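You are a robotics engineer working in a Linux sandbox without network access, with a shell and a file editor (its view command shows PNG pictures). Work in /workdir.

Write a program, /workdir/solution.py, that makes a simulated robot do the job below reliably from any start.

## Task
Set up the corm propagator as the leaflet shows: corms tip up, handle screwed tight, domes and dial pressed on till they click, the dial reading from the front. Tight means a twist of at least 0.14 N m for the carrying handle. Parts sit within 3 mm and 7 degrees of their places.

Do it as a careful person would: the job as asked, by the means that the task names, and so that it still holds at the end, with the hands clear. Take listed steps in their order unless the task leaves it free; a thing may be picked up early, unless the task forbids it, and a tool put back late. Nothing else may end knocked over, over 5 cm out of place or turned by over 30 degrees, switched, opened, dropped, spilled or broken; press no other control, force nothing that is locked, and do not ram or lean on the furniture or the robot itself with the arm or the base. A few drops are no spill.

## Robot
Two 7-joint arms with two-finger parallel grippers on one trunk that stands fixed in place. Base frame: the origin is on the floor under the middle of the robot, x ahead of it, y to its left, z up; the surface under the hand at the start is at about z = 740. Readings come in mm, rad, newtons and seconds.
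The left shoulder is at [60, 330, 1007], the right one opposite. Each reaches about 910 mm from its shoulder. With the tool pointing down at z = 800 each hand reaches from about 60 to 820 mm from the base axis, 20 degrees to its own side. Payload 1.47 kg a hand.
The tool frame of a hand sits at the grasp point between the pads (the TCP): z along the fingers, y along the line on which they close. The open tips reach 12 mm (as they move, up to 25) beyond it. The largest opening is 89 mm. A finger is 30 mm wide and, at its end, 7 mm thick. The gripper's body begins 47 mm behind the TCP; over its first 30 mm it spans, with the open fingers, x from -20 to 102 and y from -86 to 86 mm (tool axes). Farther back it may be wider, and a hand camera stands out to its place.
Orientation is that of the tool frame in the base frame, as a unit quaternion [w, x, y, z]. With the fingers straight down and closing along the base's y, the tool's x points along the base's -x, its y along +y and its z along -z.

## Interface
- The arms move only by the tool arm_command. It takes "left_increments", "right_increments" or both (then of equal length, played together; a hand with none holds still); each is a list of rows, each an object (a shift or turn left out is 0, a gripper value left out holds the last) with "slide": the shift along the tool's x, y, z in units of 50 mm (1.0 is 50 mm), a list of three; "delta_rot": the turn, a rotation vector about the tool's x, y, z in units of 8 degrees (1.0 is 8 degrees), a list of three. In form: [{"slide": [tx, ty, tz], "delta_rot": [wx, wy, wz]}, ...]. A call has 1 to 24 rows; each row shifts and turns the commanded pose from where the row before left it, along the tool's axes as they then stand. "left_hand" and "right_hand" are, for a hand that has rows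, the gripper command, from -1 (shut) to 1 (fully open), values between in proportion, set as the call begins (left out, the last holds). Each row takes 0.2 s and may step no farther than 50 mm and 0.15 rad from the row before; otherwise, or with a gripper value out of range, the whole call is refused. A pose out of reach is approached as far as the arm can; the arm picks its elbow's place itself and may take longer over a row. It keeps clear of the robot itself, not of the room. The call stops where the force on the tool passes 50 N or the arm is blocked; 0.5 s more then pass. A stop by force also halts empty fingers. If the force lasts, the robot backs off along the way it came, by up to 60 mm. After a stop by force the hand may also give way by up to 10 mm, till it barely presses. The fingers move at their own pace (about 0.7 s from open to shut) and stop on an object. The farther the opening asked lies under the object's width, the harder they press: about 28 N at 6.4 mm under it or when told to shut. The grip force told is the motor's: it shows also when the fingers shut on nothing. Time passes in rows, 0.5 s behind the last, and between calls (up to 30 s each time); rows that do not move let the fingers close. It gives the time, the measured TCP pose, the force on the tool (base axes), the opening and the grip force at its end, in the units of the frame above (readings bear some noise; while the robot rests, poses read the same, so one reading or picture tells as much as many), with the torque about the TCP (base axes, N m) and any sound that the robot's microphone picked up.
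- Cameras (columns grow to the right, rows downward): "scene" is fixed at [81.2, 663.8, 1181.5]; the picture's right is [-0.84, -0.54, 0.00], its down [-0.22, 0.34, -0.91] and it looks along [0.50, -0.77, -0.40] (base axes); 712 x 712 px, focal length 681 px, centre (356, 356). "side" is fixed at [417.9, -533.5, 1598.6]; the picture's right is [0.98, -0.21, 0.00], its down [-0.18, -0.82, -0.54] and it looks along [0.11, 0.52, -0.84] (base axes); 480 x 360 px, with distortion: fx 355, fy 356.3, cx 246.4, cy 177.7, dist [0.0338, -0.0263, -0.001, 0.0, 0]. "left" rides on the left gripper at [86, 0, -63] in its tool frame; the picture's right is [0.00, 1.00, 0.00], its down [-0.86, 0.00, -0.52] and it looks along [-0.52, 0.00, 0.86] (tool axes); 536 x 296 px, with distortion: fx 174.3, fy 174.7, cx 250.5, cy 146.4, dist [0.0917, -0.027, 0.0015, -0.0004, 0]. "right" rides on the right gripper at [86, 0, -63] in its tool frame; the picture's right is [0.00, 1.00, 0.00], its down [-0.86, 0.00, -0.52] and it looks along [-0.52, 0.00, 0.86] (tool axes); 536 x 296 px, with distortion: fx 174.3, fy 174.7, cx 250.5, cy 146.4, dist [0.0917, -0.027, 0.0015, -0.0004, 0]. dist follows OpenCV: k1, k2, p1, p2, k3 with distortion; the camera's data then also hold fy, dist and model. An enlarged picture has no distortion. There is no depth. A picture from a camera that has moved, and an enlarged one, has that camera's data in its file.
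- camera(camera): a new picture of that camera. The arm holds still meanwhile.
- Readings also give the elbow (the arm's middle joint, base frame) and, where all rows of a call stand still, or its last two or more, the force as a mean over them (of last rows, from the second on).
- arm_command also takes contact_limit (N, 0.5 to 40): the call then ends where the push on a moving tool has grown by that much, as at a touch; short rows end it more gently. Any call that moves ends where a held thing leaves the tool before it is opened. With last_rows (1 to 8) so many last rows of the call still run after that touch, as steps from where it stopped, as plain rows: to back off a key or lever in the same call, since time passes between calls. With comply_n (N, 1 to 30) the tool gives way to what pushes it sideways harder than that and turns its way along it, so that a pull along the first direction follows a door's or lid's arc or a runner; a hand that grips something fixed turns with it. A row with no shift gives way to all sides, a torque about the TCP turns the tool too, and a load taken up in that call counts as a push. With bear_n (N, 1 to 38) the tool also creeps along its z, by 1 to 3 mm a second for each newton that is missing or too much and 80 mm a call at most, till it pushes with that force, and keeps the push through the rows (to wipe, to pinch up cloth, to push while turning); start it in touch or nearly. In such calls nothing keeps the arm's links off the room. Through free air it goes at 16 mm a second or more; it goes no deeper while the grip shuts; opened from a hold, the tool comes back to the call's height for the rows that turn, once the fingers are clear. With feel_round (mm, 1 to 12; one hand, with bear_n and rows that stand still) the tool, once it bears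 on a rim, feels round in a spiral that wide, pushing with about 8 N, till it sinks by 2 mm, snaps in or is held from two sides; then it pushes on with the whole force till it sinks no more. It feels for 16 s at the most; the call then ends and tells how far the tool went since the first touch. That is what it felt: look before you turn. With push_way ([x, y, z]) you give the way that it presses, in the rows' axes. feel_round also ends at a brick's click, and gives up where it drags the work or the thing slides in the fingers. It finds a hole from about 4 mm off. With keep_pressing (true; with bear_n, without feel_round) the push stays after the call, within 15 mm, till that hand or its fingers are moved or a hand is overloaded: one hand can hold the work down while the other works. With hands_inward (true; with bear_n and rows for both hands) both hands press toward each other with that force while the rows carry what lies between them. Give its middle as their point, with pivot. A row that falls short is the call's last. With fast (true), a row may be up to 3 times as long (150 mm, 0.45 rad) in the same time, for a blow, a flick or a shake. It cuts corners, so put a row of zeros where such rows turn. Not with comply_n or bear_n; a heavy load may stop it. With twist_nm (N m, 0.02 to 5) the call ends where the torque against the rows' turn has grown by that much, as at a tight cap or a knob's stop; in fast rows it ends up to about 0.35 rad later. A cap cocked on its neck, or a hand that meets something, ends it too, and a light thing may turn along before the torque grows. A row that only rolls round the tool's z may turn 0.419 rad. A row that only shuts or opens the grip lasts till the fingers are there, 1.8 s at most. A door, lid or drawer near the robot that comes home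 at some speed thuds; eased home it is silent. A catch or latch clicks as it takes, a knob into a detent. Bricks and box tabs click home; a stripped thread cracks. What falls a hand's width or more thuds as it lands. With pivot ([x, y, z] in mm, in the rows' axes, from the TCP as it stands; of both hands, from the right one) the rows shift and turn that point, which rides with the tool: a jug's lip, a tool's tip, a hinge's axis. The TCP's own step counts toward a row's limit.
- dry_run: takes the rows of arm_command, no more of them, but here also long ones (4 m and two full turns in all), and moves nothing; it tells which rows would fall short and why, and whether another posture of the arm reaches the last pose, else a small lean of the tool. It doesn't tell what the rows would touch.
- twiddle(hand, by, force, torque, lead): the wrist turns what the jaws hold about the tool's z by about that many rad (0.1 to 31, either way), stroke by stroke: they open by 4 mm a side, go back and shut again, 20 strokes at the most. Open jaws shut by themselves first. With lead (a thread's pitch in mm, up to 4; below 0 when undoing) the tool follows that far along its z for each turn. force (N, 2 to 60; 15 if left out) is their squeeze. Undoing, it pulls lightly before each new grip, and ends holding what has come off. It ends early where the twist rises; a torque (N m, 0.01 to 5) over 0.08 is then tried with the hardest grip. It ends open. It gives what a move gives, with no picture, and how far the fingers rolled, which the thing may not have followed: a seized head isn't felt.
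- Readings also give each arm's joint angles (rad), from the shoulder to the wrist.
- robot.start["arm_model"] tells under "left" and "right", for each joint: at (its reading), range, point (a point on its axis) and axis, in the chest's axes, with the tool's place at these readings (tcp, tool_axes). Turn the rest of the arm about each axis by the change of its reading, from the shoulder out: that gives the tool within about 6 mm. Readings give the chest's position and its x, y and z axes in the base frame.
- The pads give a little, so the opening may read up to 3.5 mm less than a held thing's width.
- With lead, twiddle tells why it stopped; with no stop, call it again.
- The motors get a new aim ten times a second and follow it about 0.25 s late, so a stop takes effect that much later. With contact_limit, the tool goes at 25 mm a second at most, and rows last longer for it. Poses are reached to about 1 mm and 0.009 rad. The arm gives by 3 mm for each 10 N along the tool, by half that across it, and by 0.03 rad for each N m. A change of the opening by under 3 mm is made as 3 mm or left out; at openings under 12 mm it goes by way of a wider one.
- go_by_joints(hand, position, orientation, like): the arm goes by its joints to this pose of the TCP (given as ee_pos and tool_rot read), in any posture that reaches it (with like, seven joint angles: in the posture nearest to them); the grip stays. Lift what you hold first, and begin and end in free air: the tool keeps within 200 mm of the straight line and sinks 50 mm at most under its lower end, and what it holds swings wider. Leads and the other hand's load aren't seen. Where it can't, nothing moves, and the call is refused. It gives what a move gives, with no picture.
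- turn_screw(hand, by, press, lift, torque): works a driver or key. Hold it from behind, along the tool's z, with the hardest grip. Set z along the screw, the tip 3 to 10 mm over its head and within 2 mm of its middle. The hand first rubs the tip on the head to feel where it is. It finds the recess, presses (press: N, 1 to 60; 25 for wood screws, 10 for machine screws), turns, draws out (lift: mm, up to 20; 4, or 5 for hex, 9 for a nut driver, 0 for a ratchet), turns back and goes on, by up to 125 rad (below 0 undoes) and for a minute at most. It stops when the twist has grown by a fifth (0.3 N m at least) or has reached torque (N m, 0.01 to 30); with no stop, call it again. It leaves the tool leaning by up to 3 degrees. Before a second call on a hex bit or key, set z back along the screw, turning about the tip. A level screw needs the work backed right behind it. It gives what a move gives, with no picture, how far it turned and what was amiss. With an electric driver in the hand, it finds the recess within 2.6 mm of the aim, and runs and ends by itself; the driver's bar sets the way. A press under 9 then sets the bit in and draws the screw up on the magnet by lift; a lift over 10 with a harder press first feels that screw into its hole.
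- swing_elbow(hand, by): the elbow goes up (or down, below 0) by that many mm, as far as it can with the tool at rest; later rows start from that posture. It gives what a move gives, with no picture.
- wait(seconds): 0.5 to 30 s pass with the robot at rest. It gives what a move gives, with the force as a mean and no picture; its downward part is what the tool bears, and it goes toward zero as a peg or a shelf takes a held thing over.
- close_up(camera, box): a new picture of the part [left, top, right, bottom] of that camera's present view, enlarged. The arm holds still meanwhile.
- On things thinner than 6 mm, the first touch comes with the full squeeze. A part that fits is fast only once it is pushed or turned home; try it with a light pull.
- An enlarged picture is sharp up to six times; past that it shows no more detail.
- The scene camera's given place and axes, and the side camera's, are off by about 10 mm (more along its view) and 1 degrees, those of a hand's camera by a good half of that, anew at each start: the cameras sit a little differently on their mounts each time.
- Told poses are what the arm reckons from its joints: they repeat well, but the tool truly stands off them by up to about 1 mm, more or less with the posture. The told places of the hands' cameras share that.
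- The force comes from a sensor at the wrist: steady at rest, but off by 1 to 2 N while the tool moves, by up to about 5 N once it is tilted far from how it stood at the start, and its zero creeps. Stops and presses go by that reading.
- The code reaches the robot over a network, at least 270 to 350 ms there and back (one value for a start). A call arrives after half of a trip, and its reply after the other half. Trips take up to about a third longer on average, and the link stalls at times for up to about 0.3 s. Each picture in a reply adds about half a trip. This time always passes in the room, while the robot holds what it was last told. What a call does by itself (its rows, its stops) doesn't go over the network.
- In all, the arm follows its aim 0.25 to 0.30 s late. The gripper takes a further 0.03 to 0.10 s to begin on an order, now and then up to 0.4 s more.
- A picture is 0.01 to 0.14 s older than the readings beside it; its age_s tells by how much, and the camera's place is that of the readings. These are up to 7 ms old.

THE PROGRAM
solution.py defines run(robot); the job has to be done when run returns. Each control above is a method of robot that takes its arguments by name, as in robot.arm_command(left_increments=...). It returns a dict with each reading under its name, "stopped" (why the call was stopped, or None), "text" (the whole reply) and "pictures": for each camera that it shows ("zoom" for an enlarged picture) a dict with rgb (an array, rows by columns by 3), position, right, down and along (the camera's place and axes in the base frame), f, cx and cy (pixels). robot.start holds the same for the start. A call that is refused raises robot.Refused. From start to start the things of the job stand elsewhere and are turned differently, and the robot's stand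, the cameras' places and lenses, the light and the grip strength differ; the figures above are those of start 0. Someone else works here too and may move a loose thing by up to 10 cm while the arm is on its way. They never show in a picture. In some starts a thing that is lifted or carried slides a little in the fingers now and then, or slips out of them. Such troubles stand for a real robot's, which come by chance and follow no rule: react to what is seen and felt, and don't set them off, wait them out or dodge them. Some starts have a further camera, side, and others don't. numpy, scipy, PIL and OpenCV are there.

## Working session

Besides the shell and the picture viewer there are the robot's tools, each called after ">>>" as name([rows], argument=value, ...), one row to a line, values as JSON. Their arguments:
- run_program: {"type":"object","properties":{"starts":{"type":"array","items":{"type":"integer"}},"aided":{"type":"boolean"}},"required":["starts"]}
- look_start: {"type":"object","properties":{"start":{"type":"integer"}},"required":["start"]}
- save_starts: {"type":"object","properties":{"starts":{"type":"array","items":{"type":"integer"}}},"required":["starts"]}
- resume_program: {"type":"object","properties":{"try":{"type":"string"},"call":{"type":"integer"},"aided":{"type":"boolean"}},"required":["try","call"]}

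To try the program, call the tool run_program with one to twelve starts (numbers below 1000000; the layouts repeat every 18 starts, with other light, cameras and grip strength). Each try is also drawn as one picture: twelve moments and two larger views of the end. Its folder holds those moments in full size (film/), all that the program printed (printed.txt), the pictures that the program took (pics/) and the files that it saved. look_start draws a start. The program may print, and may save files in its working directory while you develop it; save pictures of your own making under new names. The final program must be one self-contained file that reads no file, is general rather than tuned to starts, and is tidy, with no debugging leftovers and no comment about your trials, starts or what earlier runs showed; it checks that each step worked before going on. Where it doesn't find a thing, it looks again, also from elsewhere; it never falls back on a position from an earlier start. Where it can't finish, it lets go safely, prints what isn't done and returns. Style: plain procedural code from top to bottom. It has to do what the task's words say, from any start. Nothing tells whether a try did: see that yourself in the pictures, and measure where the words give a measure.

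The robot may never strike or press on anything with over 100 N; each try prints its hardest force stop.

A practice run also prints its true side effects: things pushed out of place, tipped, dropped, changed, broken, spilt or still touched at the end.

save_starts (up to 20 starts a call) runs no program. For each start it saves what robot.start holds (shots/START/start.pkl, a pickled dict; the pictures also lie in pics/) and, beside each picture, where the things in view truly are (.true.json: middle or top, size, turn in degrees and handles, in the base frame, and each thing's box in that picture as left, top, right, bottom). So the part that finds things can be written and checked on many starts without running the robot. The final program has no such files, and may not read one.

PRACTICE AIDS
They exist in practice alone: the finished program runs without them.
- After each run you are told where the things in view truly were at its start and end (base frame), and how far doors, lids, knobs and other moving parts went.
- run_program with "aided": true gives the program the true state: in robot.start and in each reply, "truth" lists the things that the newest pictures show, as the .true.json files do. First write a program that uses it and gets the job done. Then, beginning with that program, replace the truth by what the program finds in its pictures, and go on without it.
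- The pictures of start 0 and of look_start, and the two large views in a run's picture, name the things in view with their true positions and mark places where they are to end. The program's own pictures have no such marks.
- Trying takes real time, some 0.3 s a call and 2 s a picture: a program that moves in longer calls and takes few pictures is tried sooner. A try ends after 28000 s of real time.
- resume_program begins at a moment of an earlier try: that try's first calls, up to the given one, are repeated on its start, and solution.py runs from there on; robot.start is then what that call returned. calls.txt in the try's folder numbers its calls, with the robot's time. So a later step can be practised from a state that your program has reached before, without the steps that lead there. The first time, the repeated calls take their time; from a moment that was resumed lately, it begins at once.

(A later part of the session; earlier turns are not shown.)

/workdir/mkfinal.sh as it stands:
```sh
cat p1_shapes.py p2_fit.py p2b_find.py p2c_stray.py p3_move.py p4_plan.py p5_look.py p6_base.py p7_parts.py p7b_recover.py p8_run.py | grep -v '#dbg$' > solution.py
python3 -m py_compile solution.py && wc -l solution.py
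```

```bash
cd /workdir && sh mkfinal.sh && awk 'length>125' solution.py; grep -n -i -E "dbg|debug|start [0-9]|trial|truth|open\(|np\.save|pickle|imwrite" solution.py; sed -n 1,330p solution.py
```

```text
1867 solution.py
"""Sets up the corm propagator: handle, dial, cups, corms, domes and labels, in the leaflet's order.

The hand cameras find each thing by fitting its outline to their pictures. Each part is lowered into its seat by feel
and checked there; one that slips away is looked for and picked up again. Start reading at run(), at the end.
"""
from itertools import product

import cv2
import numpy as np
from scipy import ndimage
from scipy.spatial.transform import Rotation as Rot

UP = np.array([0.0, 0.0, 1.0])
SIDE = {"left": 1, "right": -1}
OTHER = {"left": "right", "right": "left"}
OPEN = 88.8
TABLE = 740.0
HIGH = 980.0
# What is known of the table and of the arms.
STATE = {"edge": np.inf, "leaflet": 870, "base": None, "trays": {}, "loose": {}, "stands": [], "seated": [],
         "missed": []}
ARMS = {"left": {}, "right": {}}

# ---------------------------------------------------------------- shapes
# All sizes are in mm. A thing's origin is the middle of its foot; that of the base lies under
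# its stud, with x to the right and y to the back. Round parts are given as (height, radius).
PROFILES = {
    "cup": [(0, 19.5), (36, 23.5)],
    "corm": [(0, 6), (4, 8), (19, 8), (25, 5.8), (27, 3), (34, 0.6)],
    "dome": [(0, 26.8), (5.4, 26.8), (5.5, 23.5), (36.3, 22), (39.8, 19), (40, 7), (50.5, 7), (52, 5.8)],
    "dial": [(0, 17), (16, 17), (17.3, 15.5)],
    "handle": [(0, 7.5), (13.5, 7.5), (18, 4.75), (93, 4.75), (96, 15), (110.5, 15), (114.7, 11)],
    "peg": [(0, 3.7), (12, 3.7)],
}
CORNERS = [(-1, -1), (1, -1), (-1, 1), (1, 1)]
PLATE = 16.0
RINGS = [np.array([45.0 * i, 42.0 * j, PLATE]) for i, j in CORNERS]
SLOTS = [np.array([100.0 * i, 42.0 * j, PLATE]) for i, j in CORNERS]
DIAL_RING = np.array([0.0, -90.0, PLATE])
TRAY = (144.0, 123.0)


def turn(degrees):
    c, s = np.cos(np.radians(degrees)), np.sin(np.radians(degrees))
    return np.array([[c, -s, 0], [s, c, 0], [0, 0, 1.0]])


def unit(v):
    return v / (np.linalg.norm(v, axis=-1, keepdims=True) + 1e-12)


def wrap(degrees):
    return (degrees + 180) % 360 - 180


def yaw_of(R):
    return np.degrees(np.arctan2(R[1, 0], R[0, 0]))


def lean_of(R):
    return np.degrees(np.arccos(np.clip(R[2, 2], -1, 1)))


def to_world(frame, P):
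    return np.asarray(P, float) @ frame["R"].T + frame["p"]


def to_local(frame, P):
    return (np.asarray(P, float) - frame["p"]) @ frame["R"]


def placed(frame, thing):
    """A thing that is given in a frame, as it stands in the world."""
    return dict(thing, p=to_world(frame, thing["p"]), R=frame["R"] @ thing["R"])


def relative(frame, thing):
    return dict(thing, p=to_local(frame, thing["p"]), R=frame["R"].T @ thing["R"])


def tip_z(gap):
    """How far the fingertips reach beyond the TCP at this opening."""
    return np.sqrt(55.0 ** 2 - (35.5 - (OPEN - gap) / 2) ** 2) - 30.0


def box_distance(P, middle, half):
    d = np.abs(P - middle) - half
    return np.linalg.norm(np.maximum(d, 0), axis=-1) + np.minimum(d.max(-1), 0)


def slot_distance(P, half):
    return np.maximum(box_distance(P, (0, 0, 8), half), -box_distance(P, (0, 0, 8), (6.5, 2, 20)))


def round_distance(P, profile):
    z, r = np.array(profile, float).T
    side = np.hypot(P[..., 0], P[..., 1]) - np.interp(P[..., 2], z, r)
    d = np.stack([side, np.maximum(z[0] - P[..., 2], P[..., 2] - z[-1])], -1)
    return np.linalg.norm(np.maximum(d, 0), axis=-1) + np.minimum(d.max(-1), 0)


def hand_boxes(gap):
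    """The gripper as boxes (middle, half sizes) in the tool frame."""
    tip, y = tip_z(gap), gap / 2
    knuckle = 51 + 0.42 * gap
    boxes = [((0, 0, -62), (24, 50, 15)), ((0, 0, -150), (37, 50, 73)),
             ((-44, 0, -99), (12, 18, 20)), ((90, 0, -80), (16, 13, 18)), ((56, 0, -108), (22, 6, 18))]
    for s in (-1, 1):
        boxes += [((0, s * (y + 3.5), tip - 20), (16, 3.5, 20)),
                  ((0, s * (y + 10), tip - 27), (10, 3.5, 17)),
                  ((0, s * (y + 10), tip - 50), (15, 11, 10)),
                  ((0, s * (y + knuckle) / 2, tip - 66), (8, (knuckle - y) / 2, 16))]
    return [(np.array(m, float), np.array(h, float)) for m, h in boxes]


def distance(thing, P):
    """Rough signed distance of world points from a thing."""
    Q, kind = to_local(thing, P), thing["kind"]
    if kind == "hand":
        parts = [box_distance(Q, m, h) for m, h in hand_boxes(thing["gap"])]
    elif kind == "tray":
        hollow = box_distance(Q, (0, 0, 54), (TRAY[0] - 4, TRAY[1] - 4, 50))
        parts = [np.maximum(box_distance(Q, (0, 0, 7.5), TRAY + (7.5,)), -hollow)]
    elif kind == "label":
        parts = [box_distance(Q, (0, 0, 13), (6, 1.5, 13)), box_distance(Q, (0, 0, 38), (16, 1.5, 12))]
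    elif kind == "block":
        parts = [slot_distance(Q, (12.25, 7.65, 8))]
    elif kind == "cup":
        parts = [np.maximum(round_distance(Q, PROFILES[kind]), -round_distance(Q, [(25, 8.9), (60, 8.9)]))]
    elif kind == "collar":
        parts = [np.maximum(round_distance(Q, [(0, 15), (8, 15)]), 9 - np.hypot(Q[..., 0], Q[..., 1]))]
    elif kind == "base":
        parts = [box_distance(Q, (0, -15, 8), (120, 97.5, 8)), round_distance(Q, [(16, 4), (26.5, 4), (28, 2.7)])]
        parts += [slot_distance(Q - slot, (10.2, 5.6, 8)) for slot in SLOTS]
        for c, inner, outer, top in [(c, 22.5, 25.5, 11) for c in RINGS] + [(DIAL_RING, 18.2, 20.5, 6)]:
            wall = round_distance(Q - c, [(0, outer), (top, outer)])
            parts.append(np.maximum(wall, inner - np.hypot(Q[..., 0] - c[0], Q[..., 1] - c[1])))
    else:
        parts = [round_distance(Q, PROFILES[kind])]
    return np.min(parts, axis=0)


# An outline is an array of edge samples: point, direction of the edge, way to its brighter side.
def circle(middle, radius, bright=0, count=48):
    a = np.arange(count) * 2 * np.pi / count
    out = np.c_[np.cos(a), np.sin(a), 0 * a]
    return np.c_[np.add(middle, radius * out), np.cross(UP, out), out * bright]


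def line(a, b, bright=(0, 0, 0), step=2.0):
    a, b = np.array(a, float), np.array(b, float)
    count = max(2, int(np.linalg.norm(b - a) / step))
    s = (np.arange(count)[:, None] + 0.5) / count
    return np.c_[a + s * (b - a), np.tile(unit(b - a), (count, 1)), np.tile(bright, (count, 1))]


def rectangle(middle, hx, hy, bright=0, cut=1.0, step=2.0):
    sides = []
    for s in (-1, 1):
        sides.append(line((cut - hx, s * hy, 0), (hx - cut, s * hy, 0), (0, s * bright, 0), step))
        sides.append(line((s * hx, cut - hy, 0), (s * hx, hy - cut, 0), (s * bright, 0, 0), step))
    sides = np.vstack(sides)
    sides[:, :3] += middle
    return sides


def flanks(eye, low, high, step=2.0):
    """The two silhouette lines of a cone between two (height, radius) pairs."""
    (z0, r0), (z1, r1) = low, high
    ratio = (r0 + (r1 - r0) * (eye[2] - z0) / (z1 - z0)) / max(np.hypot(eye[0], eye[1]), 1e-6)
    if abs(ratio) > 0.9:
        return np.zeros((0, 9))
    lines = []
    for s in (-1, 1):
        a = np.arctan2(eye[1], eye[0]) + s * np.arccos(ratio)
        out = np.array([np.cos(a), np.sin(a), 0])
        lines.append(line(r0 * out + z0 * UP, r1 * out + z1 * UP, step=step))
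    return np.vstack(lines)


def outline(thing, eye):
    """The edges of a thing in its own frame, for an eye at that place."""
    kind = thing["kind"]
    if kind == "hand":
        tip, y, edges = tip_z(thing["gap"]), thing["gap"] / 2, []
        for s in (-1, 1):
            edges += [line((15.3, s * (y + 7.2), tip - 13), (15.3, s * (y + 7.2), tip - 3), (0, s, 0), 1),
                      line((15.3, s * (y + 2.5), tip - 1.5), (15.3, s * (y + 6), tip - 1.5), UP, 0.4),
                      line((-12, s * y, tip - 0.7), (12, s * y, tip - 0.7), UP),
                      line((-15, s * y, tip - 25), (-15, s * y, tip - 6), (-1, 0, 0))]
    elif kind == "tray":
        edges = [rectangle(15 * UP, *TRAY, cut=15, step=8)]
    elif kind == "block":
        edges = [rectangle(16 * UP, 12.25, 7.65, step=0.7)]
    elif kind == "collar":
        edges = [circle(8 * UP, 15)]
    elif kind == "base":
        edges = [circle(DIAL_RING + 6 * UP, 20.5, -1), circle(DIAL_RING + 5.3 * UP, 17.4, 1)]
        if thing.get("rough"):
            edges += [rectangle((0, -15, 15), 120, 97.5, cut=8, step=3)]
        for ring, slot in zip(RINGS, SLOTS):
            edges += [circle(ring + 11 * UP, 25.5, -1), circle(ring + 9.8 * UP, 21.25, 1),
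                      rectangle(slot + 16.1 * UP, 10.25, 5.6, -1), rectangle(slot + 14.7 * UP, 6.5, 1.87, 1)]
    elif kind == "label":
        edges = []
        for y in (-1.5, 1.5):
            edges += [line((-15, y, 50), (15, y, 50))]
            for s in (-1, 1):
                edges += [line((s * 16, y, 27), (s * 16, y, 49)), line((s * 7, y, 26), (s * 15, y, 26)),
                          line((s * 6, y, 1), (s * 6, y, 25)), line((s * 0.5, y, 0), (s * 5.5, y, 0))]
        edges += [line((s * 16, -1, z), (s * 16, 1, z), step=0.5) for s in (-1, 1) for z in (26, 50)]
        edges += [line((s * 6, -1, 0), (s * 6, 1, 0), step=0.5) for s in (-1, 1)]
    else:
        shape = PROFILES[kind]
        edges = [flanks(eye, a, b) for a, b in zip(shape, shape[1:]) if b[0] - a[0] > 3]
        rims = {"cup": [(0.8, 19.6, 0), (36, 23.45, 0), (34, 19.9, -1), (31, 8.9, 1)],
                "corm": [(4, 8, 0) if unit(eye)[2] > 0.6 else (0.4, 6.4, 0), (27, 3, 0)],
                "dome": [(5.4, 26.8, 0), (36.3, 22, 0), (40.3, 7, -1), (50.5, 7, -1)],
                "dial": [(0, 17, 0), (16, 16.9, 0), (17.3, 14.8, -1)],
                "handle": [(0, 7.5, 0), (96, 14.9, 0), (110.5, 14.9, 0), (114.7, 11, 0)],
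                "peg": [(12, 3.7, 0)]}[kind]
        edges += [circle(z * UP, r, bright, int(16 + 2 * r)) for z, r, bright in rims]
    return np.vstack(edges)


def disc(z, radius, count=8):
    return circle(z * UP, radius, count=count)[:, :3]


BRIM = rectangle(10 * UP, TRAY[0] - 14, TRAY[1] - 14, step=25)[:, :3]
PLAQUE = [(x, 0, z) for x in (-13, 0, 13) for z in (29, 47)]
TEXT = [(x, 0, z) for x in (-8, 0, 8) for z in (34, 42)]
TAB = [(x, 0, z) for x in (-3, 3) for z in (4, 13, 22)]
SPROUT = [("green", True, disc(31, 0.7)), ("green", False, disc(31, 9))]
HOLDER = [("wood", True, [(x, y, 10) for x in (-9, 9) for y in (-4, 4)]), ("wood", False, [(-20, 0, 10), (20, 0, 10)])]
# Where a thing shows (or doesn't show) a colour.
MARKS = {
    "brown tray": [("brown", True, BRIM)],
    "purple tray": [("purple", True, BRIM)],
    "base": [("pale", True, disc(16, 78, 16))],
    "cup": [("green", True, disc(35, 22, 12)), ("pale", True, disc(34, 15))],
    "dark corm": SPROUT + [("dark", True, disc(16, 4.5))],
    "pale corm": SPROUT + [("dark", False, disc(16, 4.5)), ("wood", True, disc(16, 4.5))],
    "dome": [("pale", True, disc(52, 3.5)), ("green", False, disc(36, 21)), ("wood", False, disc(38, 15))],
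    "dial": [("pale", True, disc(17.3, 11.5)), ("pale", False, disc(17.3, 20))],
    "handle": [("wood", True, np.r_[disc(114, 7), disc(103, 9)])],
    "black label": HOLDER + [("dark", True, PLAQUE)],
    "white label": HOLDER + [("pale", True, PLAQUE)],
}
STRAY_MARKS = dict(MARKS, **{
    "cup": [("green", True, [(0, -22, 33), (0, 22, 33), (21, 0, 25), (20, 0, 12)])],
    "dome": [("pale", True, disc(47, 4)), ("glassy", True, np.r_[disc(10, 17), disc(26, 17)])],
    "dial": [("gold", True, disc(14, 16.2, 12))],
    "black label": [("black", True, TAB), ("lettered", True, TEXT)],
    "white label": [("pale", True, TAB + PLAQUE), ("lettered", True, TEXT)],
})
# Upright cylinders (x, y, top, radius) that a thing fits in.
COLUMNS = {
    "cup": [(0, 0, 36, 23.5)],
    "corm": [(0, 0, 25, 8), (0, 0, 34, 3)],
    "dome": [(0, 0, 6, 27), (0, 0, 40, 23.5), (0, 0, 52, 7)],
    "dial": [(0, 0, 17.3, 17)],
    "handle": [(0, 0, 115, 15)],
    "label": [(x, 0, 50, 3) for x in range(-14, 15, 7)] + [(-5, 0, 16, 9), (5, 0, 16, 9)],
    "collar": [(0, 0, 8, 15)],
    "peg": [(0, 0, 12, 3.7)],
    "block": [(-5, 0, 16, 9), (5, 0, 16, 9)],
    "tray": [(x, y, 15, 3) for x, y, _ in rectangle(0, TRAY[0] - 3, TRAY[1] - 3, step=12)[:, :3]],
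    "base": [(0, 0, 28, 4), (0, -90, 22, 20.5)] + [(x, y, 27, 25.5) for x, y, _ in RINGS]
            + [(x + shift, y, 32, 7.5) for x, y, _ in SLOTS for shift in (-5, 5)],
}
# What keeps a part upright on its tray.
STANDS = {kind: [{"kind": stand, "p": np.zeros(3), "R": np.eye(3)}]
          for kind, stand in (("corm", "collar"), ("label", "block"), ("handle", "peg"))}
# How a thing is held: height of the fingertips over its foot, its width there, opening on the way to it.
GRIPS = {"handle": (92.5, 29.6, 48), "dial": (8.5, 33.6, 46), "cup": (22, 46.1, 62), "corm": (12.5, 15.7, 28),
         "dome": (42, 14.1, 28), "label": (34, 2.9, 16), "slot": (3, 11.2, 26)}
# How a lying part is held so that its top stays free for the other hand: where along it the pads' middle may be,
# and how far the fingertips go past its axis, at least and at most.
SIDE_GRIPS = {"handle": ((70, 60, 50, 40), 3.5, 8), "dial": ((-8.5,), 6, 12), "cup": ((4, -2), 6, 12),
              "corm": ((-4.5,), 3, 7), "dome": ((24,), 6, 12), "label": ((7, 0), 0, 3)}


# ---------------------------------------------------------------- pictures
def make_view(picture):
    left, _, right = np.linalg.svd(np.c_[picture["right"], picture["down"], picture["along"]])
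    return {"p": np.array(picture["position"], float), "R": left @ right, "rgb": picture["rgb"],
            "f": picture["f"], "fy": picture.get("fy", picture["f"]), "cx": picture["cx"],
            "cy": picture["cy"], "dist": picture.get("dist", np.zeros(5)), "hands": [], "white": np.ones(3)}


def project(view, P):
    c = to_local(view, P)
    z = np.maximum(c[..., 2], 1.0)
    x, y = c[..., 0] / z, c[..., 1] / z
    if np.any(view["dist"]):
        k1, k2, p1, p2, k3 = view["dist"]
        r2 = np.minimum(x * x + y * y, 3.2)
        gain = 1 + r2 * (k1 + r2 * (k2 + r2 * k3))
        x, y = (x * gain + 2 * p1 * x * y + p2 * (r2 + 2 * x * x),
                y * gain + p1 * (r2 + 2 * y * y) + 2 * p2 * x * y)
    return np.stack([view["cx"] + view["f"] * x, view["cy"] + view["fy"] * y], -1)


def in_picture(view, uv, border=3):
    height, width = view["rgb"].shape[:2]
    return (uv.min(-1) > border) & (uv[..., 0] < width - 1 - border) & (uv[..., 1] < height - 1 - border)


def hidden(view, P, things, margin, start=0.0):
    """Which points have one of the things between them and the camera."""
    steps = start + np.r_[np.arange(0, 12, 1.5), np.arange(12, 130, 4.0), np.arange(130, 300, 8.0)]
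    way = view["p"] - P
    steps = np.minimum(steps, np.linalg.norm(way, axis=1)[:, None] - 45)
    ray = P[:, None] + unit(way)[:, None] * steps[..., None]
    result = np.zeros(len(P), bool)
    for thing in things:
        reach = {"base": 170, "hand": 130, "handle": 120}.get(thing["kind"], 60)
        near = np.linalg.norm(ray - thing["p"], axis=-1) < reach
        blocked = np.zeros(near.shape, bool)
        blocked[near] = distance(thing, ray[near]) < margin
        result |= blocked.any(1)
    return result


def visible_edges(view, thing, others, clip=True):
    if thing.get("parts"):
        whole = [dict(thing, parts=[])] + [placed(thing, part) for part in thing["parts"]]
        return np.vstack([visible_edges(view, one, [other for other in whole if other is not one] + list(others))
                          for one in whole])
```

>>> run_program(starts=[90,91,92,93,94,95,96,97,98,99,100,101], aided=false)

```text
start 90: the program ran to its end; ended at 1340 s after 628 calls; force stops 0; side effects: none; picture: runs/057_start90/film.png
truly, at the start (base frame, mm): propagator base middle [578.0, -25.0, 756.0], turned 28.0 degrees; green cup middle [578.0, 317.0, 762.0], turned -90.0 degrees; dark corm middle [487.0, 350.0, 761.0], turned -90.0 degrees; black corm label middle [460.0, -235.0, 769.0], turned -90.0 degrees; green cup middle [578.0, 227.0, 762.0], turned -90.0 degrees; pale corm middle [486.0, 298.0, 761.0], turned -90.0 degrees; white corm label middle [503.0, -235.0, 769.0], turned -90.0 degrees; green cup middle [661.0, 316.0, 762.0], turned -90.0 degrees; dark corm middle [486.0, 194.0, 761.0], turned -90.0 degrees; black corm label middle [460.0, -300.0, 769.0], turned -90.0 degrees; green cup middle [684.0, 238.0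, 762.0], turned -108.0 degrees; pale corm middle [486.0, 246.0, 761.0], turned -90.0 degrees; white corm label middle [503.0, -300.0, 769.0], turned -90.0 degrees; clear dome middle [577.0, -265.0, 770.0], turned -90.0 degrees; clear dome middle [577.0, -355.0, 770.0], turned -90.0 degrees; clear dome middle [675.0, -248.0, 770.0], turned -169.0 degrees
truly, at the end (base frame, mm): propagator base middle [535.0, -4.0, 756.0], turned -91.0 degrees; green cup middle [593.0, 40.0, 774.0], turned 108.0 degrees; dark corm middle [509.0, 43.0, 798.0], turned -62.0 degrees; black corm label middle [509.0, 97.0, 781.0], turned -91.0 degrees; green cup middle [592.0, -50.0, 774.0], turned 10.0 degrees; pale corm middle [506.0, -47.0, 798.0], turned -131.0 degrees; white corm label middle [505.0, -103.0, 781.0], turned -91.0 degrees; green cup middle [507.0, -48.0, 774.0], turned -80.0 degrees; dark corm middle [594.0, 41.0, 798.0], turned 158.0 degrees; black corm label middle [593.0, 95.0, 781.0], turned -91.0 degrees; green cup middle [509.0, 42.0, 774.0], turned 150.0 degrees; pale corm middle [592.0, -50.0, 798.0], turned 3.0 degrees; white corm label middle [590.0, -105.0, 781.0], turned -91.0 degrees; clear dome middle [593.0, 40.0, 812.0], turned -62.0 degrees; clear dome middle [592.0, -50.0, 812.0], turned -70.0 degrees; clear dome middle [507.0, -48.0, 812.0], turned -148.0 degrees
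All parts are fitted.

start 91: the program ran to its end; ended at 1321 s after 602 calls; force stops 0; side effects: none; picture: runs/057_start91/film.png
truly, at the start (base frame, mm): propagator base middle [544.0, 86.0, 756.0], turned 82.0 degrees; green cup middle [527.0, 415.0, 762.0], turned -90.0 degrees; dark corm middle [435.0, 448.0, 761.0], turned -90.0 degrees; black corm label middle [410.0, -135.0, 769.0], turned -90.0 degrees; green cup middle [527.0, 325.0, 762.0], turned -90.0 degrees; pale corm middle [435.0, 396.0, 761.0], turned -90.0 degrees; white corm label middle [453.0, -135.0, 769.0], turned -90.0 degrees; green cup middle [610.0, 415.0, 762.0], turned -90.0 degrees; dark corm middle [435.0, 292.0, 761.0], turned -90.0 degrees; black corm label middle [410.0, -200.0, 769.0], turned -90.0 degrees; green cup middle [620.0, 346.0, 762.0], turned 5.0 degrees; pale corm middle [435.0, 344.0, 761.0], turned -90.0 degrees; white corm label middle [453.0, -200.0, 769.0], turned -90.0 degrees; clear dome middle [523.0, -181.0, 770.0], turned -69.0 degrees; clear dome middle [527.0, -255.0, 770.0], turned -90.0 degrees; clear dome middle [605.0, -156.0, 770.0], turned -15.0 degrees
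truly, at the end (base frame, mm): propagator base middle [522.0, 48.0, 756.0], turned -90.0 degrees; green cup middle [580.0, 4.0, 774.0], turned 0.0 degrees; dark corm middle [581.0, 94.0, 798.0], turned -81.0 degrees; black corm label middle [579.0, 148.0, 781.0], turned -90.0 degrees; green cup middle [580.0, 93.0, 774.0], turned 109.0 degrees; pale corm middle [495.0, 4.0, 798.0], turned -140.0 degrees; white corm label middle [577.0, -52.0, 781.0], turned -90.0 degrees; green cup middle [495.0, 5.0, 774.0], turned -161.0 degrees; dark corm middle [496.0, 94.0, 798.0], turned -51.0 degrees; black corm label middle [495.0, 149.0, 781.0], turned -90.0 degrees; green cup middle [496.0, 95.0, 774.0], turned -25.0 degrees; pale corm middle [579.0, 4.0, 798.0], turned -11.0 degrees; white corm label middle [494.0, -51.0, 781.0], turned -91.0 degrees; clear dome middle [496.0, 95.0, 812.0], turned -69.0 degrees; clear dome middle [495.0, 5.0, 812.0], turned -61.0 degrees; clear dome middle [580.0, 93.0, 812.0], turned 4.0 degrees
All parts are fitted.

start 92: the program ran to its end; ended at 1533 s after 705 calls; force stops 0; side effects: none; picture: runs/057_start92/film.png
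truly, at the start (base frame, mm): propagator base middle [602.0, 18.0, 756.0], turned -92.0 degrees; green cup middle [561.0, 369.0, 762.0], turned -93.0 degrees; dark corm middle [471.0, 407.0, 761.0], turned -93.0 degrees; black corm label middle [460.0, -185.0, 769.0], turned -90.0 degrees; green cup middle [574.0, 245.0, 762.0], turned 79.0 degrees; pale corm middle [468.0, 355.0, 761.0], turned -93.0 degrees; white corm label middle [503.0, -185.0, 769.0], turned -90.0 degrees; green cup middle [644.0, 365.0, 762.0], turned -93.0 degrees; dark corm middle [463.0, 251.0, 761.0], turned -93.0 degrees; black corm label middle [460.0, -250.0, 769.0], turned -90.0 degrees; green cup middle [648.0, 224.0, 762.0], turned 101.0 degrees; pale corm middle [466.0, 303.0, 761.0], turned -93.0 degrees; white corm label middle [503.0, -250.0, 769.0], turned -90.0 degrees; clear dome middle [577.0, -215.0, 770.0], turned -90.0 degrees; clear dome middle [577.0, -305.0, 770.0], turned -90.0 degrees; clear dome middle [660.0, -215.0, 770.0], turned -90.0 degrees
truly, at the end (base frame, mm): propagator base middle [545.0, 3.0, 756.0], turned -89.0 degrees; green cup middle [603.0, -41.0, 774.0], turned 6.0 degrees; dark corm middle [518.0, 48.0, 798.0], turned -61.0 degrees; black corm label middle [600.0, 103.0, 781.0], turned -89.0 degrees; green cup middle [519.0, -42.0, 774.0], turned 111.0 degrees; pale corm middle [602.0, -41.0, 798.0], turned -13.0 degrees; white corm label middle [520.0, -97.0, 781.0], turned 91.0 degrees; green cup middle [602.0, 48.0, 774.0], turned 108.0 degrees; dark corm middle [602.0, 48.0, 798.0], turned 68.0 degrees; black corm label middle [516.0, 102.0, 781.0], turned -89.0 degrees; green cup middle [518.0, 48.0, 774.0], turned 171.0 degrees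; pale corm middle [520.0, -42.0, 798.0], turned -131.0 degrees; white corm label middle [602.0, -96.0, 781.0], turned -89.0 degrees; clear dome middle [518.0, 48.0, 812.0], turned -79.0 degrees; clear dome middle [519.0, -42.0, 812.0], turned -55.0 degrees; clear dome middle [602.0, 48.0, 812.0], turned -59.0 degrees
All parts are fitted.

start 93: the program ran to its end; ended at 1337 s after 625 calls; force stops 0; side effects: none; picture: runs/057_start93/film.png
truly, at the start (base frame, mm): propagator base middle [627.0, -72.0, 756.0], turned 98.0 degrees; green cup middle [613.0, 276.0, 762.0], turned -82.0 degrees; dark corm middle [518.0, 295.0, 761.0], turned -82.0 degrees; black corm label middle [510.0, -285.0, 769.0], turned -90.0 degrees; green cup middle [643.0, 146.0, 762.0], turned -57.0 degrees; pale corm middle [525.0, 244.0, 761.0], turned -82.0 degrees; white corm label middle [553.0, -285.0, 769.0], turned -90.0 degrees; green cup middle [696.0, 288.0, 762.0], turned -82.0 degrees; dark corm middle [540.0, 141.0, 761.0], turned -82.0 degrees; black corm label middle [510.0, -350.0, 769.0], turned -90.0 degrees; green cup middle [709.0, 199.0, 762.0], turned -82.0 degrees; pale corm middle [533.0, 192.0, 761.0], turned -82.0 degrees; white corm label middle [553.0, -350.0, 769.0], turned -90.0 degrees; clear dome middle [632.0, -333.0, 770.0], turned 8.0 degrees; clear dome middle [627.0, -405.0, 770.0], turned -90.0 degrees; clear dome middle [710.0, -315.0, 770.0], turned -90.0 degrees
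truly, at the end (base frame, mm): propagator base middle [559.0, -49.0, 756.0], turned -90.0 degrees; green cup middle [617.0, -4.0, 774.0], turned 128.0 degrees; dark corm middle [533.0, -4.0, 798.0], turned -62.0 degrees; black corm label middle [534.0, 50.0, 781.0], turned -90.0 degrees; green cup middle [616.0, -94.0, 774.0], turned -19.0 degrees; pale corm middle [532.0, -93.0, 798.0], turned -82.0 degrees; white corm label middle [533.0, -148.0, 781.0], turned -90.0 degrees; green cup middle [533.0, -3.0, 774.0], turned -22.0 degrees; dark corm middle [617.0, -4.0, 798.0], turned 158.0 degrees; black corm label middle [616.0, 50.0, 781.0], turned -90.0 degrees; green cup middle [532.0, -94.0, 774.0], turned -50.0 degrees; pale corm middle [616.0, -94.0, 798.0], turned 36.0 degrees; white corm label middle [614.0, -149.0, 781.0], turned -90.0 degrees; clear dome middle [617.0, -4.0, 812.0], turned 37.0 degrees; clear dome middle [616.0, -94.0, 812.0], turned -62.0 degrees; clear dome middle [533.0, -3.0, 812.0], turned -69.0 degrees
All parts are fitted.

start 94: the program ran to its end; ended at 1320 s after 608 calls; force stops 0; side effects: none; picture: runs/057_start94/film.png
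truly, at the start (base frame, mm): propagator base middle [740.0, -29.0, 756.0], turned -90.0 degrees; green cup middle [674.0, 311.0, 762.0], turned -87.0 degrees; dark corm middle [581.0, 338.0, 761.0], turned -87.0 degrees; black corm label middle [560.0, -235.0, 769.0], turned -90.0 degrees; green cup middle [679.0, 221.0, 762.0], turned -87.0 degrees; pale corm middle [584.0, 286.0, 761.0], turned -87.0 degrees; white corm label middle [603.0, -235.0, 769.0], turned -90.0 degrees; green cup middle [757.0, 315.0, 762.0], turned -87.0 degrees; dark corm middle [590.0, 183.0, 761.0], turned -87.0 degrees; black corm label middle [560.0, -300.0, 769.0], turned -90.0 degrees; green cup middle [762.0, 226.0, 762.0], turned -87.0 degrees; pale corm middle [587.0, 235.0, 761.0], turned -87.0 degrees; white corm label middle [603.0, -300.0, 769.0], turned -90.0 degrees; clear dome middle [677.0, -265.0, 770.0], turned -90.0 degrees; clear dome middle [677.0, -355.0, 770.0], turned -90.0 degrees; clear dome middle [760.0, -265.0, 770.0], turned -90.0 degrees
truly, at the end (base frame, mm): propagator base middle [600.0, -2.0, 756.0], turned -92.0 degrees; green cup middle [659.0, 42.0, 774.0], turned 111.0 degrees; dark corm middle [660.0, 41.0, 798.0], turned 50.0 degrees; black corm label middle [576.0, 99.0, 781.0], turned -91.0 degrees; green cup middle [656.0, -48.0, 774.0], turned 21.0 degrees; pale corm middle [656.0, -49.0, 798.0], turned 31.0 degrees; white corm label middle [569.0, -101.0, 781.0], turned -92.0 degrees; green cup middle [575.0, 44.0, 774.0], turned 162.0 degrees; dark corm middle [575.0, 44.0, 798.0], turned -59.0 degrees; black corm label middle [661.0, 97.0, 781.0], turned -92.0 degrees; green cup middle [573.0, -46.0, 774.0], turned -28.0 degrees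; pale corm middle [573.0, -46.0, 798.0], turned -138.0 degrees; white corm label middle [655.0, -103.0, 781.0], turned -91.0 degrees; clear dome middle [656.0, -48.0, 812.0], turned -83.0 degrees; clear dome middle [575.0, 44.0, 812.0], turned -71.0 degrees; clear dome middle [659.0, 42.0, 812.0], turned -62.0 degrees
All parts are fitted.

start 95: the program ran to its end; ended at 1332 s after 621 calls; force stops 0; side effects: none; picture: runs/057_start95/film.png
truly, at the start (base frame, mm): propagator base middle [676.0, 135.0, 756.0], turned -84.0 degrees; green cup middle [677.0, 465.0, 762.0], turned -90.0 degrees; dark corm middle [585.0, 498.0, 761.0], turned -90.0 degrees; black corm label middle [560.0, -85.0, 769.0], turned -90.0 degrees; green cup middle [677.0, 375.0, 762.0], turned -90.0 degrees; pale corm middle [585.0, 446.0, 761.0], turned -90.0 degrees; white corm label middle [603.0, -85.0, 769.0], turned -90.0 degrees; green cup middle [760.0, 465.0, 762.0], turned -90.0 degrees; dark corm middle [585.0, 342.0, 761.0], turned -90.0 degrees; black corm label middle [560.0, -150.0, 769.0], turned -90.0 degrees; green cup middle [781.0, 325.0, 762.0], turned -28.0 degrees; pale corm middle [585.0, 394.0, 761.0], turned -90.0 degrees; white corm label middle [603.0, -150.0, 769.0], turned -90.0 degrees; clear dome middle [685.0, -103.0, 770.0], turned -77.0 degrees; clear dome middle [677.0, -205.0, 770.0], turned -90.0 degrees; clear dome middle [760.0, -115.0, 770.0], turned -90.0 degrees
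truly, at the end (base frame, mm): propagator base middle [570.0, 100.0, 756.0], turned -90.0 degrees; green cup middle [627.0, 145.0, 774.0], turned 101.0 degrees; dark corm middle [542.0, 145.0, 798.0], turned -60.0 degrees; black corm label middle [626.0, 199.0, 781.0], turned -90.0 degrees; green cup middle [627.0, 55.0, 774.0], turned 10.0 degrees; pale corm middle [628.0, 54.0, 798.0], turned -21.0 degrees; white corm label middle [626.0, -1.0, 781.0], turned -90.0 degrees; green cup middle [543.0, 55.0, 774.0], turned -49.0 degrees; dark corm middle [627.0, 145.0, 798.0], turned 70.0 degrees; black corm label middle [542.0, 200.0, 781.0], turned -90.0 degrees; green cup middle [543.0, 145.0, 774.0], turned -138.0 degrees; pale corm middle [543.0, 56.0, 798.0], turned -138.0 degrees; white corm label middle [544.0, 0.0, 781.0], turned -91.0 degrees; clear dome middle [627.0, 55.0, 812.0], turned -77.0 degrees; clear dome middle [627.0, 145.0, 812.0], turned -179.0 degrees; clear dome middle [543.0, 55.0, 812.0], turned -70.0 degrees
All parts are fitted.

start 96: the program ran to its end; ended at 1327 s after 614 calls; force stops 0; side effects: none; picture: runs/057_start96/film.png
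truly, at the start (base frame, mm): propagator base middle [586.0, -14.0, 756.0], turned -75.0 degrees; green cup middle [577.0, 315.0, 762.0], turned -90.0 degrees; dark corm middle [485.0, 348.0, 761.0], turned -90.0 degrees; black corm label middle [460.0, -235.0, 769.0], turned -90.0 degrees; green cup middle [577.0, 225.0, 762.0], turned -90.0 degrees; pale corm middle [485.0, 296.0, 761.0], turned -90.0 degrees; white corm label middle [503.0, -235.0, 769.0], turned -90.0 degrees; green cup middle [660.0, 315.0, 762.0], turned -90.0 degrees; dark corm middle [485.0, 192.0, 761.0], turned -90.0 degrees; black corm label middle [460.0, -300.0, 769.0], turned -90.0 degrees; green cup middle [647.0, 190.0, 762.0], turned -112.0 degrees; pale corm middle [485.0, 244.0, 761.0], turned -90.0 degrees; white corm label middle [503.0, -300.0, 769.0], turned -90.0 degrees; clear dome middle [577.0, -265.0, 770.0], turned -90.0 degrees; clear dome middle [577.0, -355.0, 770.0], turned -90.0 degrees; clear dome middle [667.0, -245.0, 770.0], turned -131.0 degrees
truly, at the end (base frame, mm): propagator base middle [537.0, -2.0, 756.0], turned -92.0 degrees; green cup middle [508.0, -46.0, 774.0], turned -72.0 degrees; dark corm middle [512.0, 44.0, 798.0], turned -60.0 degrees; black corm label middle [514.0, 98.0, 781.0], turned -92.0 degrees; green cup middle [596.0, 41.0, 774.0], turned 117.0 degrees; pale corm middle [509.0, -47.0, 798.0], turned -132.0 degrees; white corm label middle [505.0, -101.0, 781.0], turned -92.0 degrees; green cup middle [593.0, -49.0, 774.0], turned -2.0 degrees; dark corm middle [596.0, 40.0, 798.0], turned 158.0 degrees; black corm label middle [596.0, 96.0, 781.0], turned -92.0 degrees; green cup middle [512.0, 44.0, 774.0], turned -53.0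 degrees; pale corm middle [593.0, -48.0, 798.0], turned -1.0 degrees; white corm label middle [589.0, -104.0, 781.0], turned -92.0 degrees; clear dome middle [596.0, 41.0, 812.0], turned -63.0 degrees; clear dome middle [593.0, -49.0, 812.0], turned -71.0 degrees; clear dome middle [508.0, -46.0, 812.0], turned -113.0 degrees
All parts are fitted.

start 97: the program ran to its end; ended at 1335 s after 629 calls; force stops 0; side effects: none; picture: runs/057_start97/film.png
truly, at the start (base frame, mm): propagator base middle [555.0, 87.0, 756.0], turned -93.0 degrees; green cup middle [522.0, 402.0, 762.0], turned -89.0 degrees; dark corm middle [429.0, 434.0, 761.0], turned -89.0 degrees; black corm label middle [410.0, -135.0, 769.0], turned -90.0 degrees; green cup middle [523.0, 312.0, 762.0], turned -89.0 degrees; pale corm middle [430.0, 382.0, 761.0], turned -89.0 degrees; white corm label middle [453.0, -135.0, 769.0], turned -90.0 degrees; green cup middle [605.0, 403.0, 762.0], turned -89.0 degrees; dark corm middle [431.0, 278.0, 761.0], turned -89.0 degrees; black corm label middle [410.0, -200.0, 769.0], turned -90.0 degrees; green cup middle [630.0, 319.0, 762.0], turned -34.0 degrees; pale corm middle [431.0, 330.0, 761.0], turned -89.0 degrees; white corm label middle [453.0, -200.0, 769.0], turned -90.0 degrees; clear dome middle [527.0, -165.0, 770.0], turned -90.0 degrees; clear dome middle [527.0, -255.0, 770.0], turned -90.0 degrees; clear dome middle [610.0, -165.0, 770.0], turned -90.0 degrees
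truly, at the end (base frame, mm): propagator base middle [526.0, 48.0, 756.0], turned -89.0 degrees; green cup middle [585.0, 5.0, 774.0], turned 2.0 degrees; dark corm middle [582.0, 95.0, 798.0], turned -79.0 degrees; black corm label middle [581.0, 149.0, 781.0], turned -89.0 degrees; green cup middle [582.0, 95.0, 774.0], turned 112.0 degrees; pale corm middle [500.0, 4.0, 798.0], turned -137.0 degrees; white corm label middle [586.0, -51.0, 781.0], turned -89.0 degrees; green cup middle [500.0, 3.0, 774.0], turned -84.0 degrees; dark corm middle [498.0, 92.0, 798.0], turned -48.0 degrees; black corm label middle [497.0, 148.0, 781.0], turned -89.0 degrees; green cup middle [498.0, 93.0, 774.0], turned -143.0 degrees; pale corm middle [585.0, 5.0, 798.0], turned -9.0 degrees; white corm label middle [500.0, -53.0, 781.0], turned -89.0 degrees; clear dome middle [500.0, 3.0, 812.0], turned -69.0 degrees; clear dome middle [498.0, 93.0, 812.0], turned -79.0 degrees; clear dome middle [582.0, 95.0, 812.0], turned -68.0 degrees
All parts are fitted.

start 98: the program ran to its end; ended at 1363 s after 620 calls; force stops 0; side effects: none; picture: runs/057_start98/film.png
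truly, at the start (base frame, mm): propagator base middle [575.0, 95.0, 756.0], turned -87.0 degrees; green cup middle [577.0, 415.0, 762.0], turned -90.0 degrees; dark corm middle [485.0, 448.0, 761.0], turned -90.0 degrees; black corm label middle [460.0, -135.0, 769.0], turned -90.0 degrees; green cup middle [579.0, 269.0, 762.0], turned 146.0 degrees; pale corm middle [485.0, 396.0, 761.0], turned -90.0 degrees; white corm label middle [503.0, -135.0, 769.0], turned -90.0 degrees; green cup middle [660.0, 415.0, 762.0], turned -90.0 degrees; dark corm middle [485.0, 292.0, 761.0], turned -90.0 degrees; black corm label middle [460.0, -200.0, 769.0], turned -90.0 degrees; green cup middle [669.0, 313.0, 762.0], turned 178.0 degrees; pale corm middle [485.0, 344.0, 761.0], turned -90.0 degrees; white corm label middle [503.0, -200.0, 769.0], turned -90.0 degrees; clear dome middle [577.0, -165.0, 770.0], turned -90.0 degrees; clear dome middle [577.0, -255.0, 770.0], turned -90.0 degrees; clear dome middle [660.0, -165.0, 770.0], turned -90.0 degrees
truly, at the end (base frame, mm): propagator base middle [545.0, 50.0, 756.0], turned -87.0 degrees; green cup middle [606.0, 9.0, 774.0], turned 3.0 degrees; dark corm middle [600.0, 98.0, 798.0], turned 73.0 degrees; black corm label middle [595.0, 152.0, 781.0], turned -87.0 degrees; green cup middle [522.0, 4.0, 774.0], turned 180.0 degrees; pale corm middle [521.0, 4.0, 798.0], turned -127.0 degrees; white corm label middle [607.0, -47.0, 781.0], turned -87.0 degrees; green cup middle [516.0, 94.0, 774.0], turned -36.0 degrees; dark corm middle [516.0, 94.0, 798.0], turned -46.0 degrees; black corm label middle [511.0, 147.0, 781.0], turned -87.0 degrees; green cup middle [600.0, 98.0, 774.0], turned 22.0 degrees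; pale corm middle [606.0, 9.0, 798.0], turned -7.0 degrees; white corm label middle [525.0, -51.0, 781.0], turned -86.0 degrees; clear dome middle [516.0, 94.0, 812.0], turned -87.0 degrees; clear dome middle [522.0, 4.0, 812.0], turned -67.0 degrees; clear dome middle [600.0, 98.0, 812.0], turned -66.0 degrees
All parts are fitted.

start 99: the program ran to its end; ended at 1345 s after 609 calls; force stops 0; side effects: none; picture: runs/057_start99/film.png
truly, at the start (base frame, mm): propagator base middle [607.0, 27.0, 756.0], turned -76.0 degrees; green cup middle [558.0, 356.0, 762.0], turned -89.0 degrees; dark corm middle [466.0, 388.0, 761.0], turned -89.0 degrees; black corm label middle [460.0, -185.0, 769.0], turned -90.0 degrees; green cup middle [579.0, 234.0, 762.0], turned 3.0 degrees; pale corm middle [467.0, 336.0, 761.0], turned -89.0 degrees; white corm label middle [503.0, -185.0, 769.0], turned -90.0 degrees; green cup middle [641.0, 357.0, 762.0], turned -89.0 degrees; dark corm middle [468.0, 232.0, 761.0], turned -89.0 degrees; black corm label middle [460.0, -250.0, 769.0], turned -90.0 degrees; green cup middle [658.0, 237.0, 762.0], turned -40.0 degrees; pale corm middle [467.0, 284.0, 761.0], turned -89.0 degrees; white corm label middle [503.0, -250.0, 769.0], turned -90.0 degrees; clear dome middle [577.0, -215.0, 770.0], turned -90.0 degrees; clear dome middle [577.0, -305.0, 770.0], turned -90.0 degrees; clear dome middle [660.0, -215.0, 770.0], turned -90.0 degrees
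truly, at the end (base frame, mm): propagator base middle [536.0, -1.0, 756.0], turned -91.0 degrees; green cup middle [592.0, -46.0, 774.0], turned -1.0 degrees; dark corm middle [510.0, 45.0, 798.0], turned -61.0 degrees; black corm label middle [512.0, 100.0, 781.0], turned -91.0 degrees; green cup middle [510.0, 46.0, 774.0], turned 61.0 degrees; pale corm middle [593.0, -46.0, 798.0], turned -10.0 degrees; white corm label middle [589.0, -102.0, 781.0], turned -91.0 degrees; green cup middle [594.0, 44.0, 774.0], turned 101.0 degrees; dark corm middle [594.0, 43.0, 798.0], turned 68.0 degrees; black corm label middle [594.0, 98.0, 781.0], turned -91.0 degrees; green cup middle [508.0, -45.0, 774.0], turned -10.0 degrees; pale corm middle [508.0, -45.0, 798.0], turned -141.0 degrees; white corm label middle [505.0, -100.0, 781.0], turned -92.0 degrees; clear dome middle [510.0, 46.0, 812.0], turned -82.0 degrees; clear dome middle [508.0, -45.0, 812.0], turned -51.0 degrees; clear dome middle [594.0, 44.0, 812.0], turned -62.0 degrees
All parts are fitted.

start 100: the program ran to its end; ended at 1255 s after 592 calls; force stops 0; side effects: none; picture: runs/057_start100/film.png
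truly, at the start (base frame, mm): propagator base middle [630.0, 9.0, 756.0], turned 87.0 degrees; green cup middle [623.0, 360.0, 762.0], turned -94.0 degrees; dark corm middle [533.0, 399.0, 761.0], turned -94.0 degrees; black corm label middle [510.0, -185.0, 769.0], turned -90.0 degrees; green cup middle [617.0, 270.0, 762.0], turned -94.0 degrees; pale corm middle [530.0, 347.0, 761.0], turned -94.0 degrees; white corm label middle [553.0, -185.0, 769.0], turned -90.0 degrees; green cup middle [705.0, 354.0, 762.0], turned -94.0 degrees; dark corm middle [523.0, 243.0, 761.0], turned -94.0 degrees; black corm label middle [510.0, -250.0, 769.0], turned -90.0 degrees; green cup middle [700.0, 264.0, 762.0], turned -94.0 degrees; pale corm middle [526.0, 295.0, 761.0], turned -94.0 degrees; white corm label middle [553.0, -250.0, 769.0], turned -90.0 degrees; clear dome middle [627.0, -215.0, 770.0], turned -90.0 degrees; clear dome middle [627.0, -305.0, 770.0], turned -90.0 degrees; clear dome middle [710.0, -215.0, 770.0], turned -90.0 degrees
truly, at the end (base frame, mm): propagator base middle [561.0, 1.0, 756.0], turned -91.0 degrees; green cup middle [534.0, -43.0, 774.0], turned -75.0 degrees; dark corm middle [618.0, 46.0, 798.0], turned 55.0 degrees; black corm label middle [536.0, 101.0, 781.0], turned -91.0 degrees; green cup middle [618.0, -44.0, 774.0], turned 15.0 degrees; pale corm middle [534.0, -44.0, 798.0], turned -136.0 degrees; white corm label middle [534.0, -98.0, 781.0], turned -91.0 degrees; green cup middle [536.0, 47.0, 774.0], turned -20.0 degrees; dark corm middle [536.0, 47.0, 798.0], turned -55.0 degrees; black corm label middle [619.0, 101.0, 781.0], turned -91.0 degrees; green cup middle [619.0, 46.0, 774.0], turned 115.0 degrees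; pale corm middle [618.0, -44.0, 798.0], turned -15.0 degrees; white corm label middle [616.0, -100.0, 781.0], turned -91.0 degrees; clear dome middle [618.0, -44.0, 812.0], turned -81.0 degrees; clear dome middle [536.0, 47.0, 812.0], turned -71.0 degrees; clear dome middle [619.0, 46.0, 812.0], turned -61.0 degrees
All parts are fitted.

start 101: the program ran to its end; ended at 1327 s after 610 calls; force stops 0; side effects: none; picture: runs/057_start101/film.png
truly, at the start (base frame, mm): propagator base middle [722.0, 34.0, 756.0], turned -83.0 degrees; green cup middle [677.0, 365.0, 762.0], turned -90.0 degrees; dark corm middle [585.0, 398.0, 761.0], turned -90.0 degrees; black corm label middle [560.0, -185.0, 769.0], turned -90.0 degrees; green cup middle [677.0, 275.0, 762.0], turned -90.0 degrees; pale corm middle [585.0, 346.0, 761.0], turned -90.0 degrees; white corm label middle [603.0, -185.0, 769.0], turned -90.0 degrees; green cup middle [760.0, 365.0, 762.0], turned -90.0 degrees; dark corm middle [585.0, 242.0, 761.0], turned -90.0 degrees; black corm label middle [560.0, -250.0, 769.0], turned -90.0 degrees; green cup middle [746.0, 227.0, 762.0], turned -91.0 degrees; pale corm middle [585.0, 294.0, 761.0], turned -90.0 degrees; white corm label middle [603.0, -250.0, 769.0], turned -90.0 degrees; clear dome middle [677.0, -215.0, 770.0], turned -90.0 degrees; clear dome middle [677.0, -305.0, 770.0], turned -90.0 degrees; clear dome middle [760.0, -215.0, 770.0], turned -90.0 degrees
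truly, at the end (base frame, mm): propagator base middle [573.0, -1.0, 756.0], turned -92.0 degrees; green cup middle [632.0, 43.0, 774.0], turned 116.0 degrees; dark corm middle [548.0, 45.0, 798.0], turned -61.0 degrees; black corm label middle [549.0, 101.0, 781.0], turned -92.0 degrees; green cup middle [629.0, -46.0, 774.0], turned 19.0 degrees; pale corm middle [629.0, -46.0, 798.0], turned -1.0 degrees; white corm label middle [544.0, -100.0, 781.0], turned -92.0 degrees; green cup middle [548.0, 46.0, 774.0], turned 158.0 degrees; dark corm middle [633.0, 43.0, 798.0], turned 66.0 degrees; black corm label middle [633.0, 98.0, 781.0], turned -92.0 degrees; green cup middle [545.0, -44.0, 774.0], turned -62.0 degrees; pale corm middle [545.0, -44.0, 798.0], turned -141.0 degrees; white corm label middle [626.0, -102.0, 781.0], turned -92.0 degrees; clear dome middle [632.0, 43.0, 812.0], turned -61.0 degrees; clear dome middle [629.0, -46.0, 812.0], turned -71.0 degrees; clear dome middle [548.0, 46.0, 812.0], turned -72.0 degrees
All parts are fitted.
```

View /workdir/runs/057_start92/film.png

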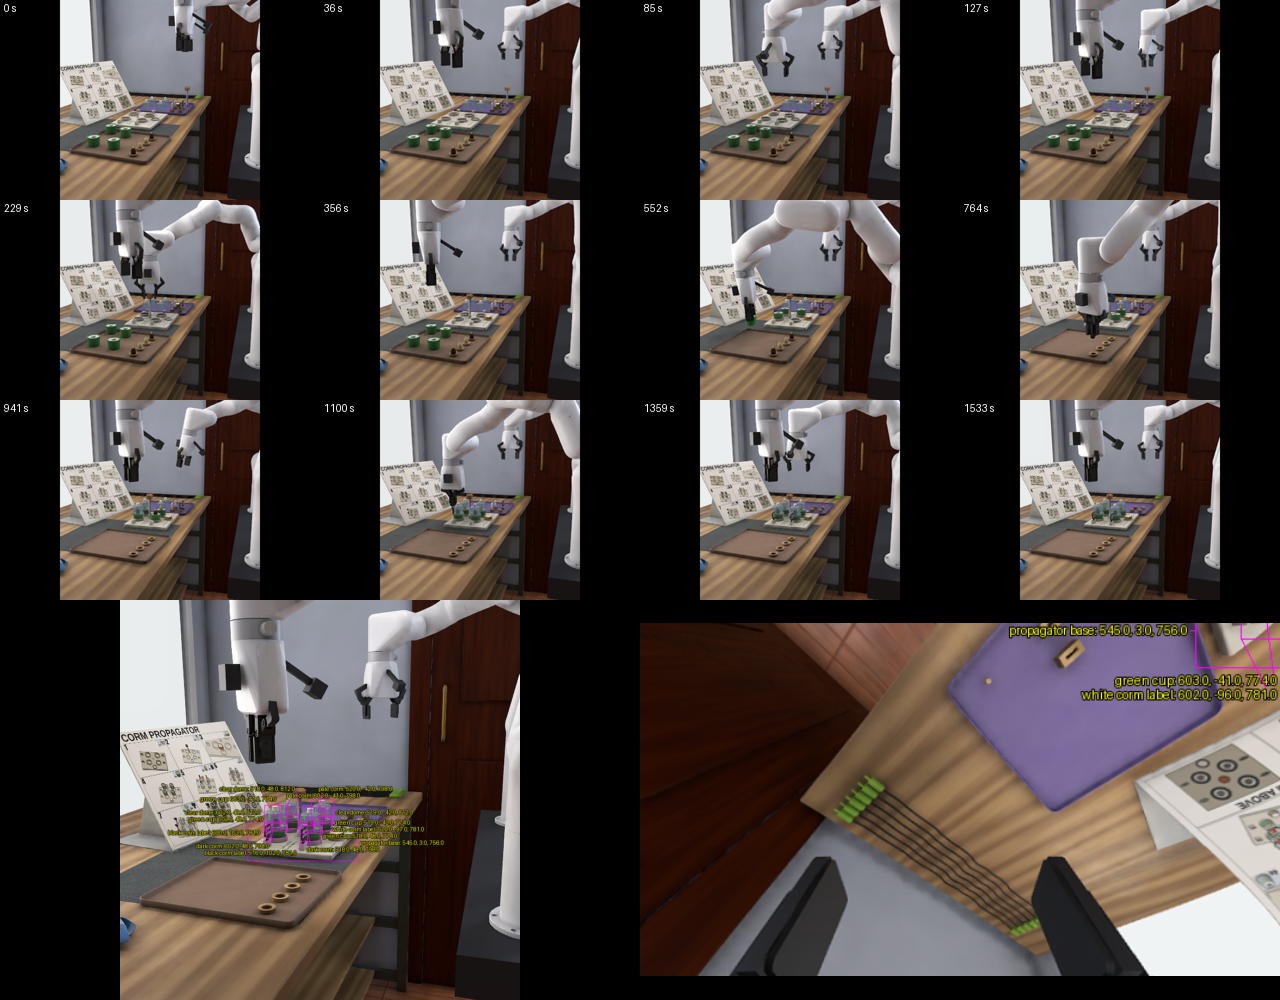

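```bash
cd /workdir && ls runs/057_start92 runs/057_start92/film; cat runs/057_start92/printed.txt; cat pm.py; grep -n -i -E "thud|left the tool|leaves|slip" runs/057_start*/calls.txt | head -20; sed -n 1,5p runs/057_start92/calls.txt | cut -c1-300
```

```text
runs/057_start92:
calls.txt
film
film.png
pics
printed.txt
solution.py

runs/057_start92/film:
00_0s.png
01_36s.png
02_85s.png
03_127s.png
04_229s.png
05_356s.png
06_552s.png
07_764s.png
08_941s.png
09_1100s.png
10_1359s.png
11_1533s.png
All parts are fitted.
import sys,glob,cv2,numpy as np
run=sys.argv[1]; first,count,cols=map(int,sys.argv[2:5]); scale=float(sys.argv[5])
calls=[int(l.split()[0]) for l in open(f'runs/{run}/calls.txt') if l[0].isdigit() and 'close_up' in l]
pics=sorted(glob.glob(f'runs/{run}/pics/*_zoom.png'),key=lambda f:int(f.split('/')[-1].split('_')[0]))
sel=[(c,p) for c,p in zip(calls,pics) if c>=first][:count]
ims=[]
for c,p in sel:
    i=cv2.imread(p)[::-1,::-1].copy(); i=cv2.resize(i,None,fx=scale,fy=scale,interpolation=cv2.INTER_CUBIC); cv2.putText(i,str(c),(4,18),0,0.6,(255,255,0),2); ims.append(i)
print(sel)
h=max(i.shape[0] for i in ims); w=max(i.shape[1] for i in ims); rows=(len(ims)+cols-1)//cols
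M=np.zeros((rows*h,cols*w,3),np.uint8)
for k,i in enumerate(ims):
    r,c=divmod(k,cols); M[r*h:r*h+i.shape[0],c*w:c*w+i.shape[1]]=i
cv2.imwrite('v/s.png',M)
1 2.3 s go_by_joints
2 5.1 s go_by_joints
3 6.6 s arm_command
4 8.7 s go_by_joints
5 10.1 s arm_command
```

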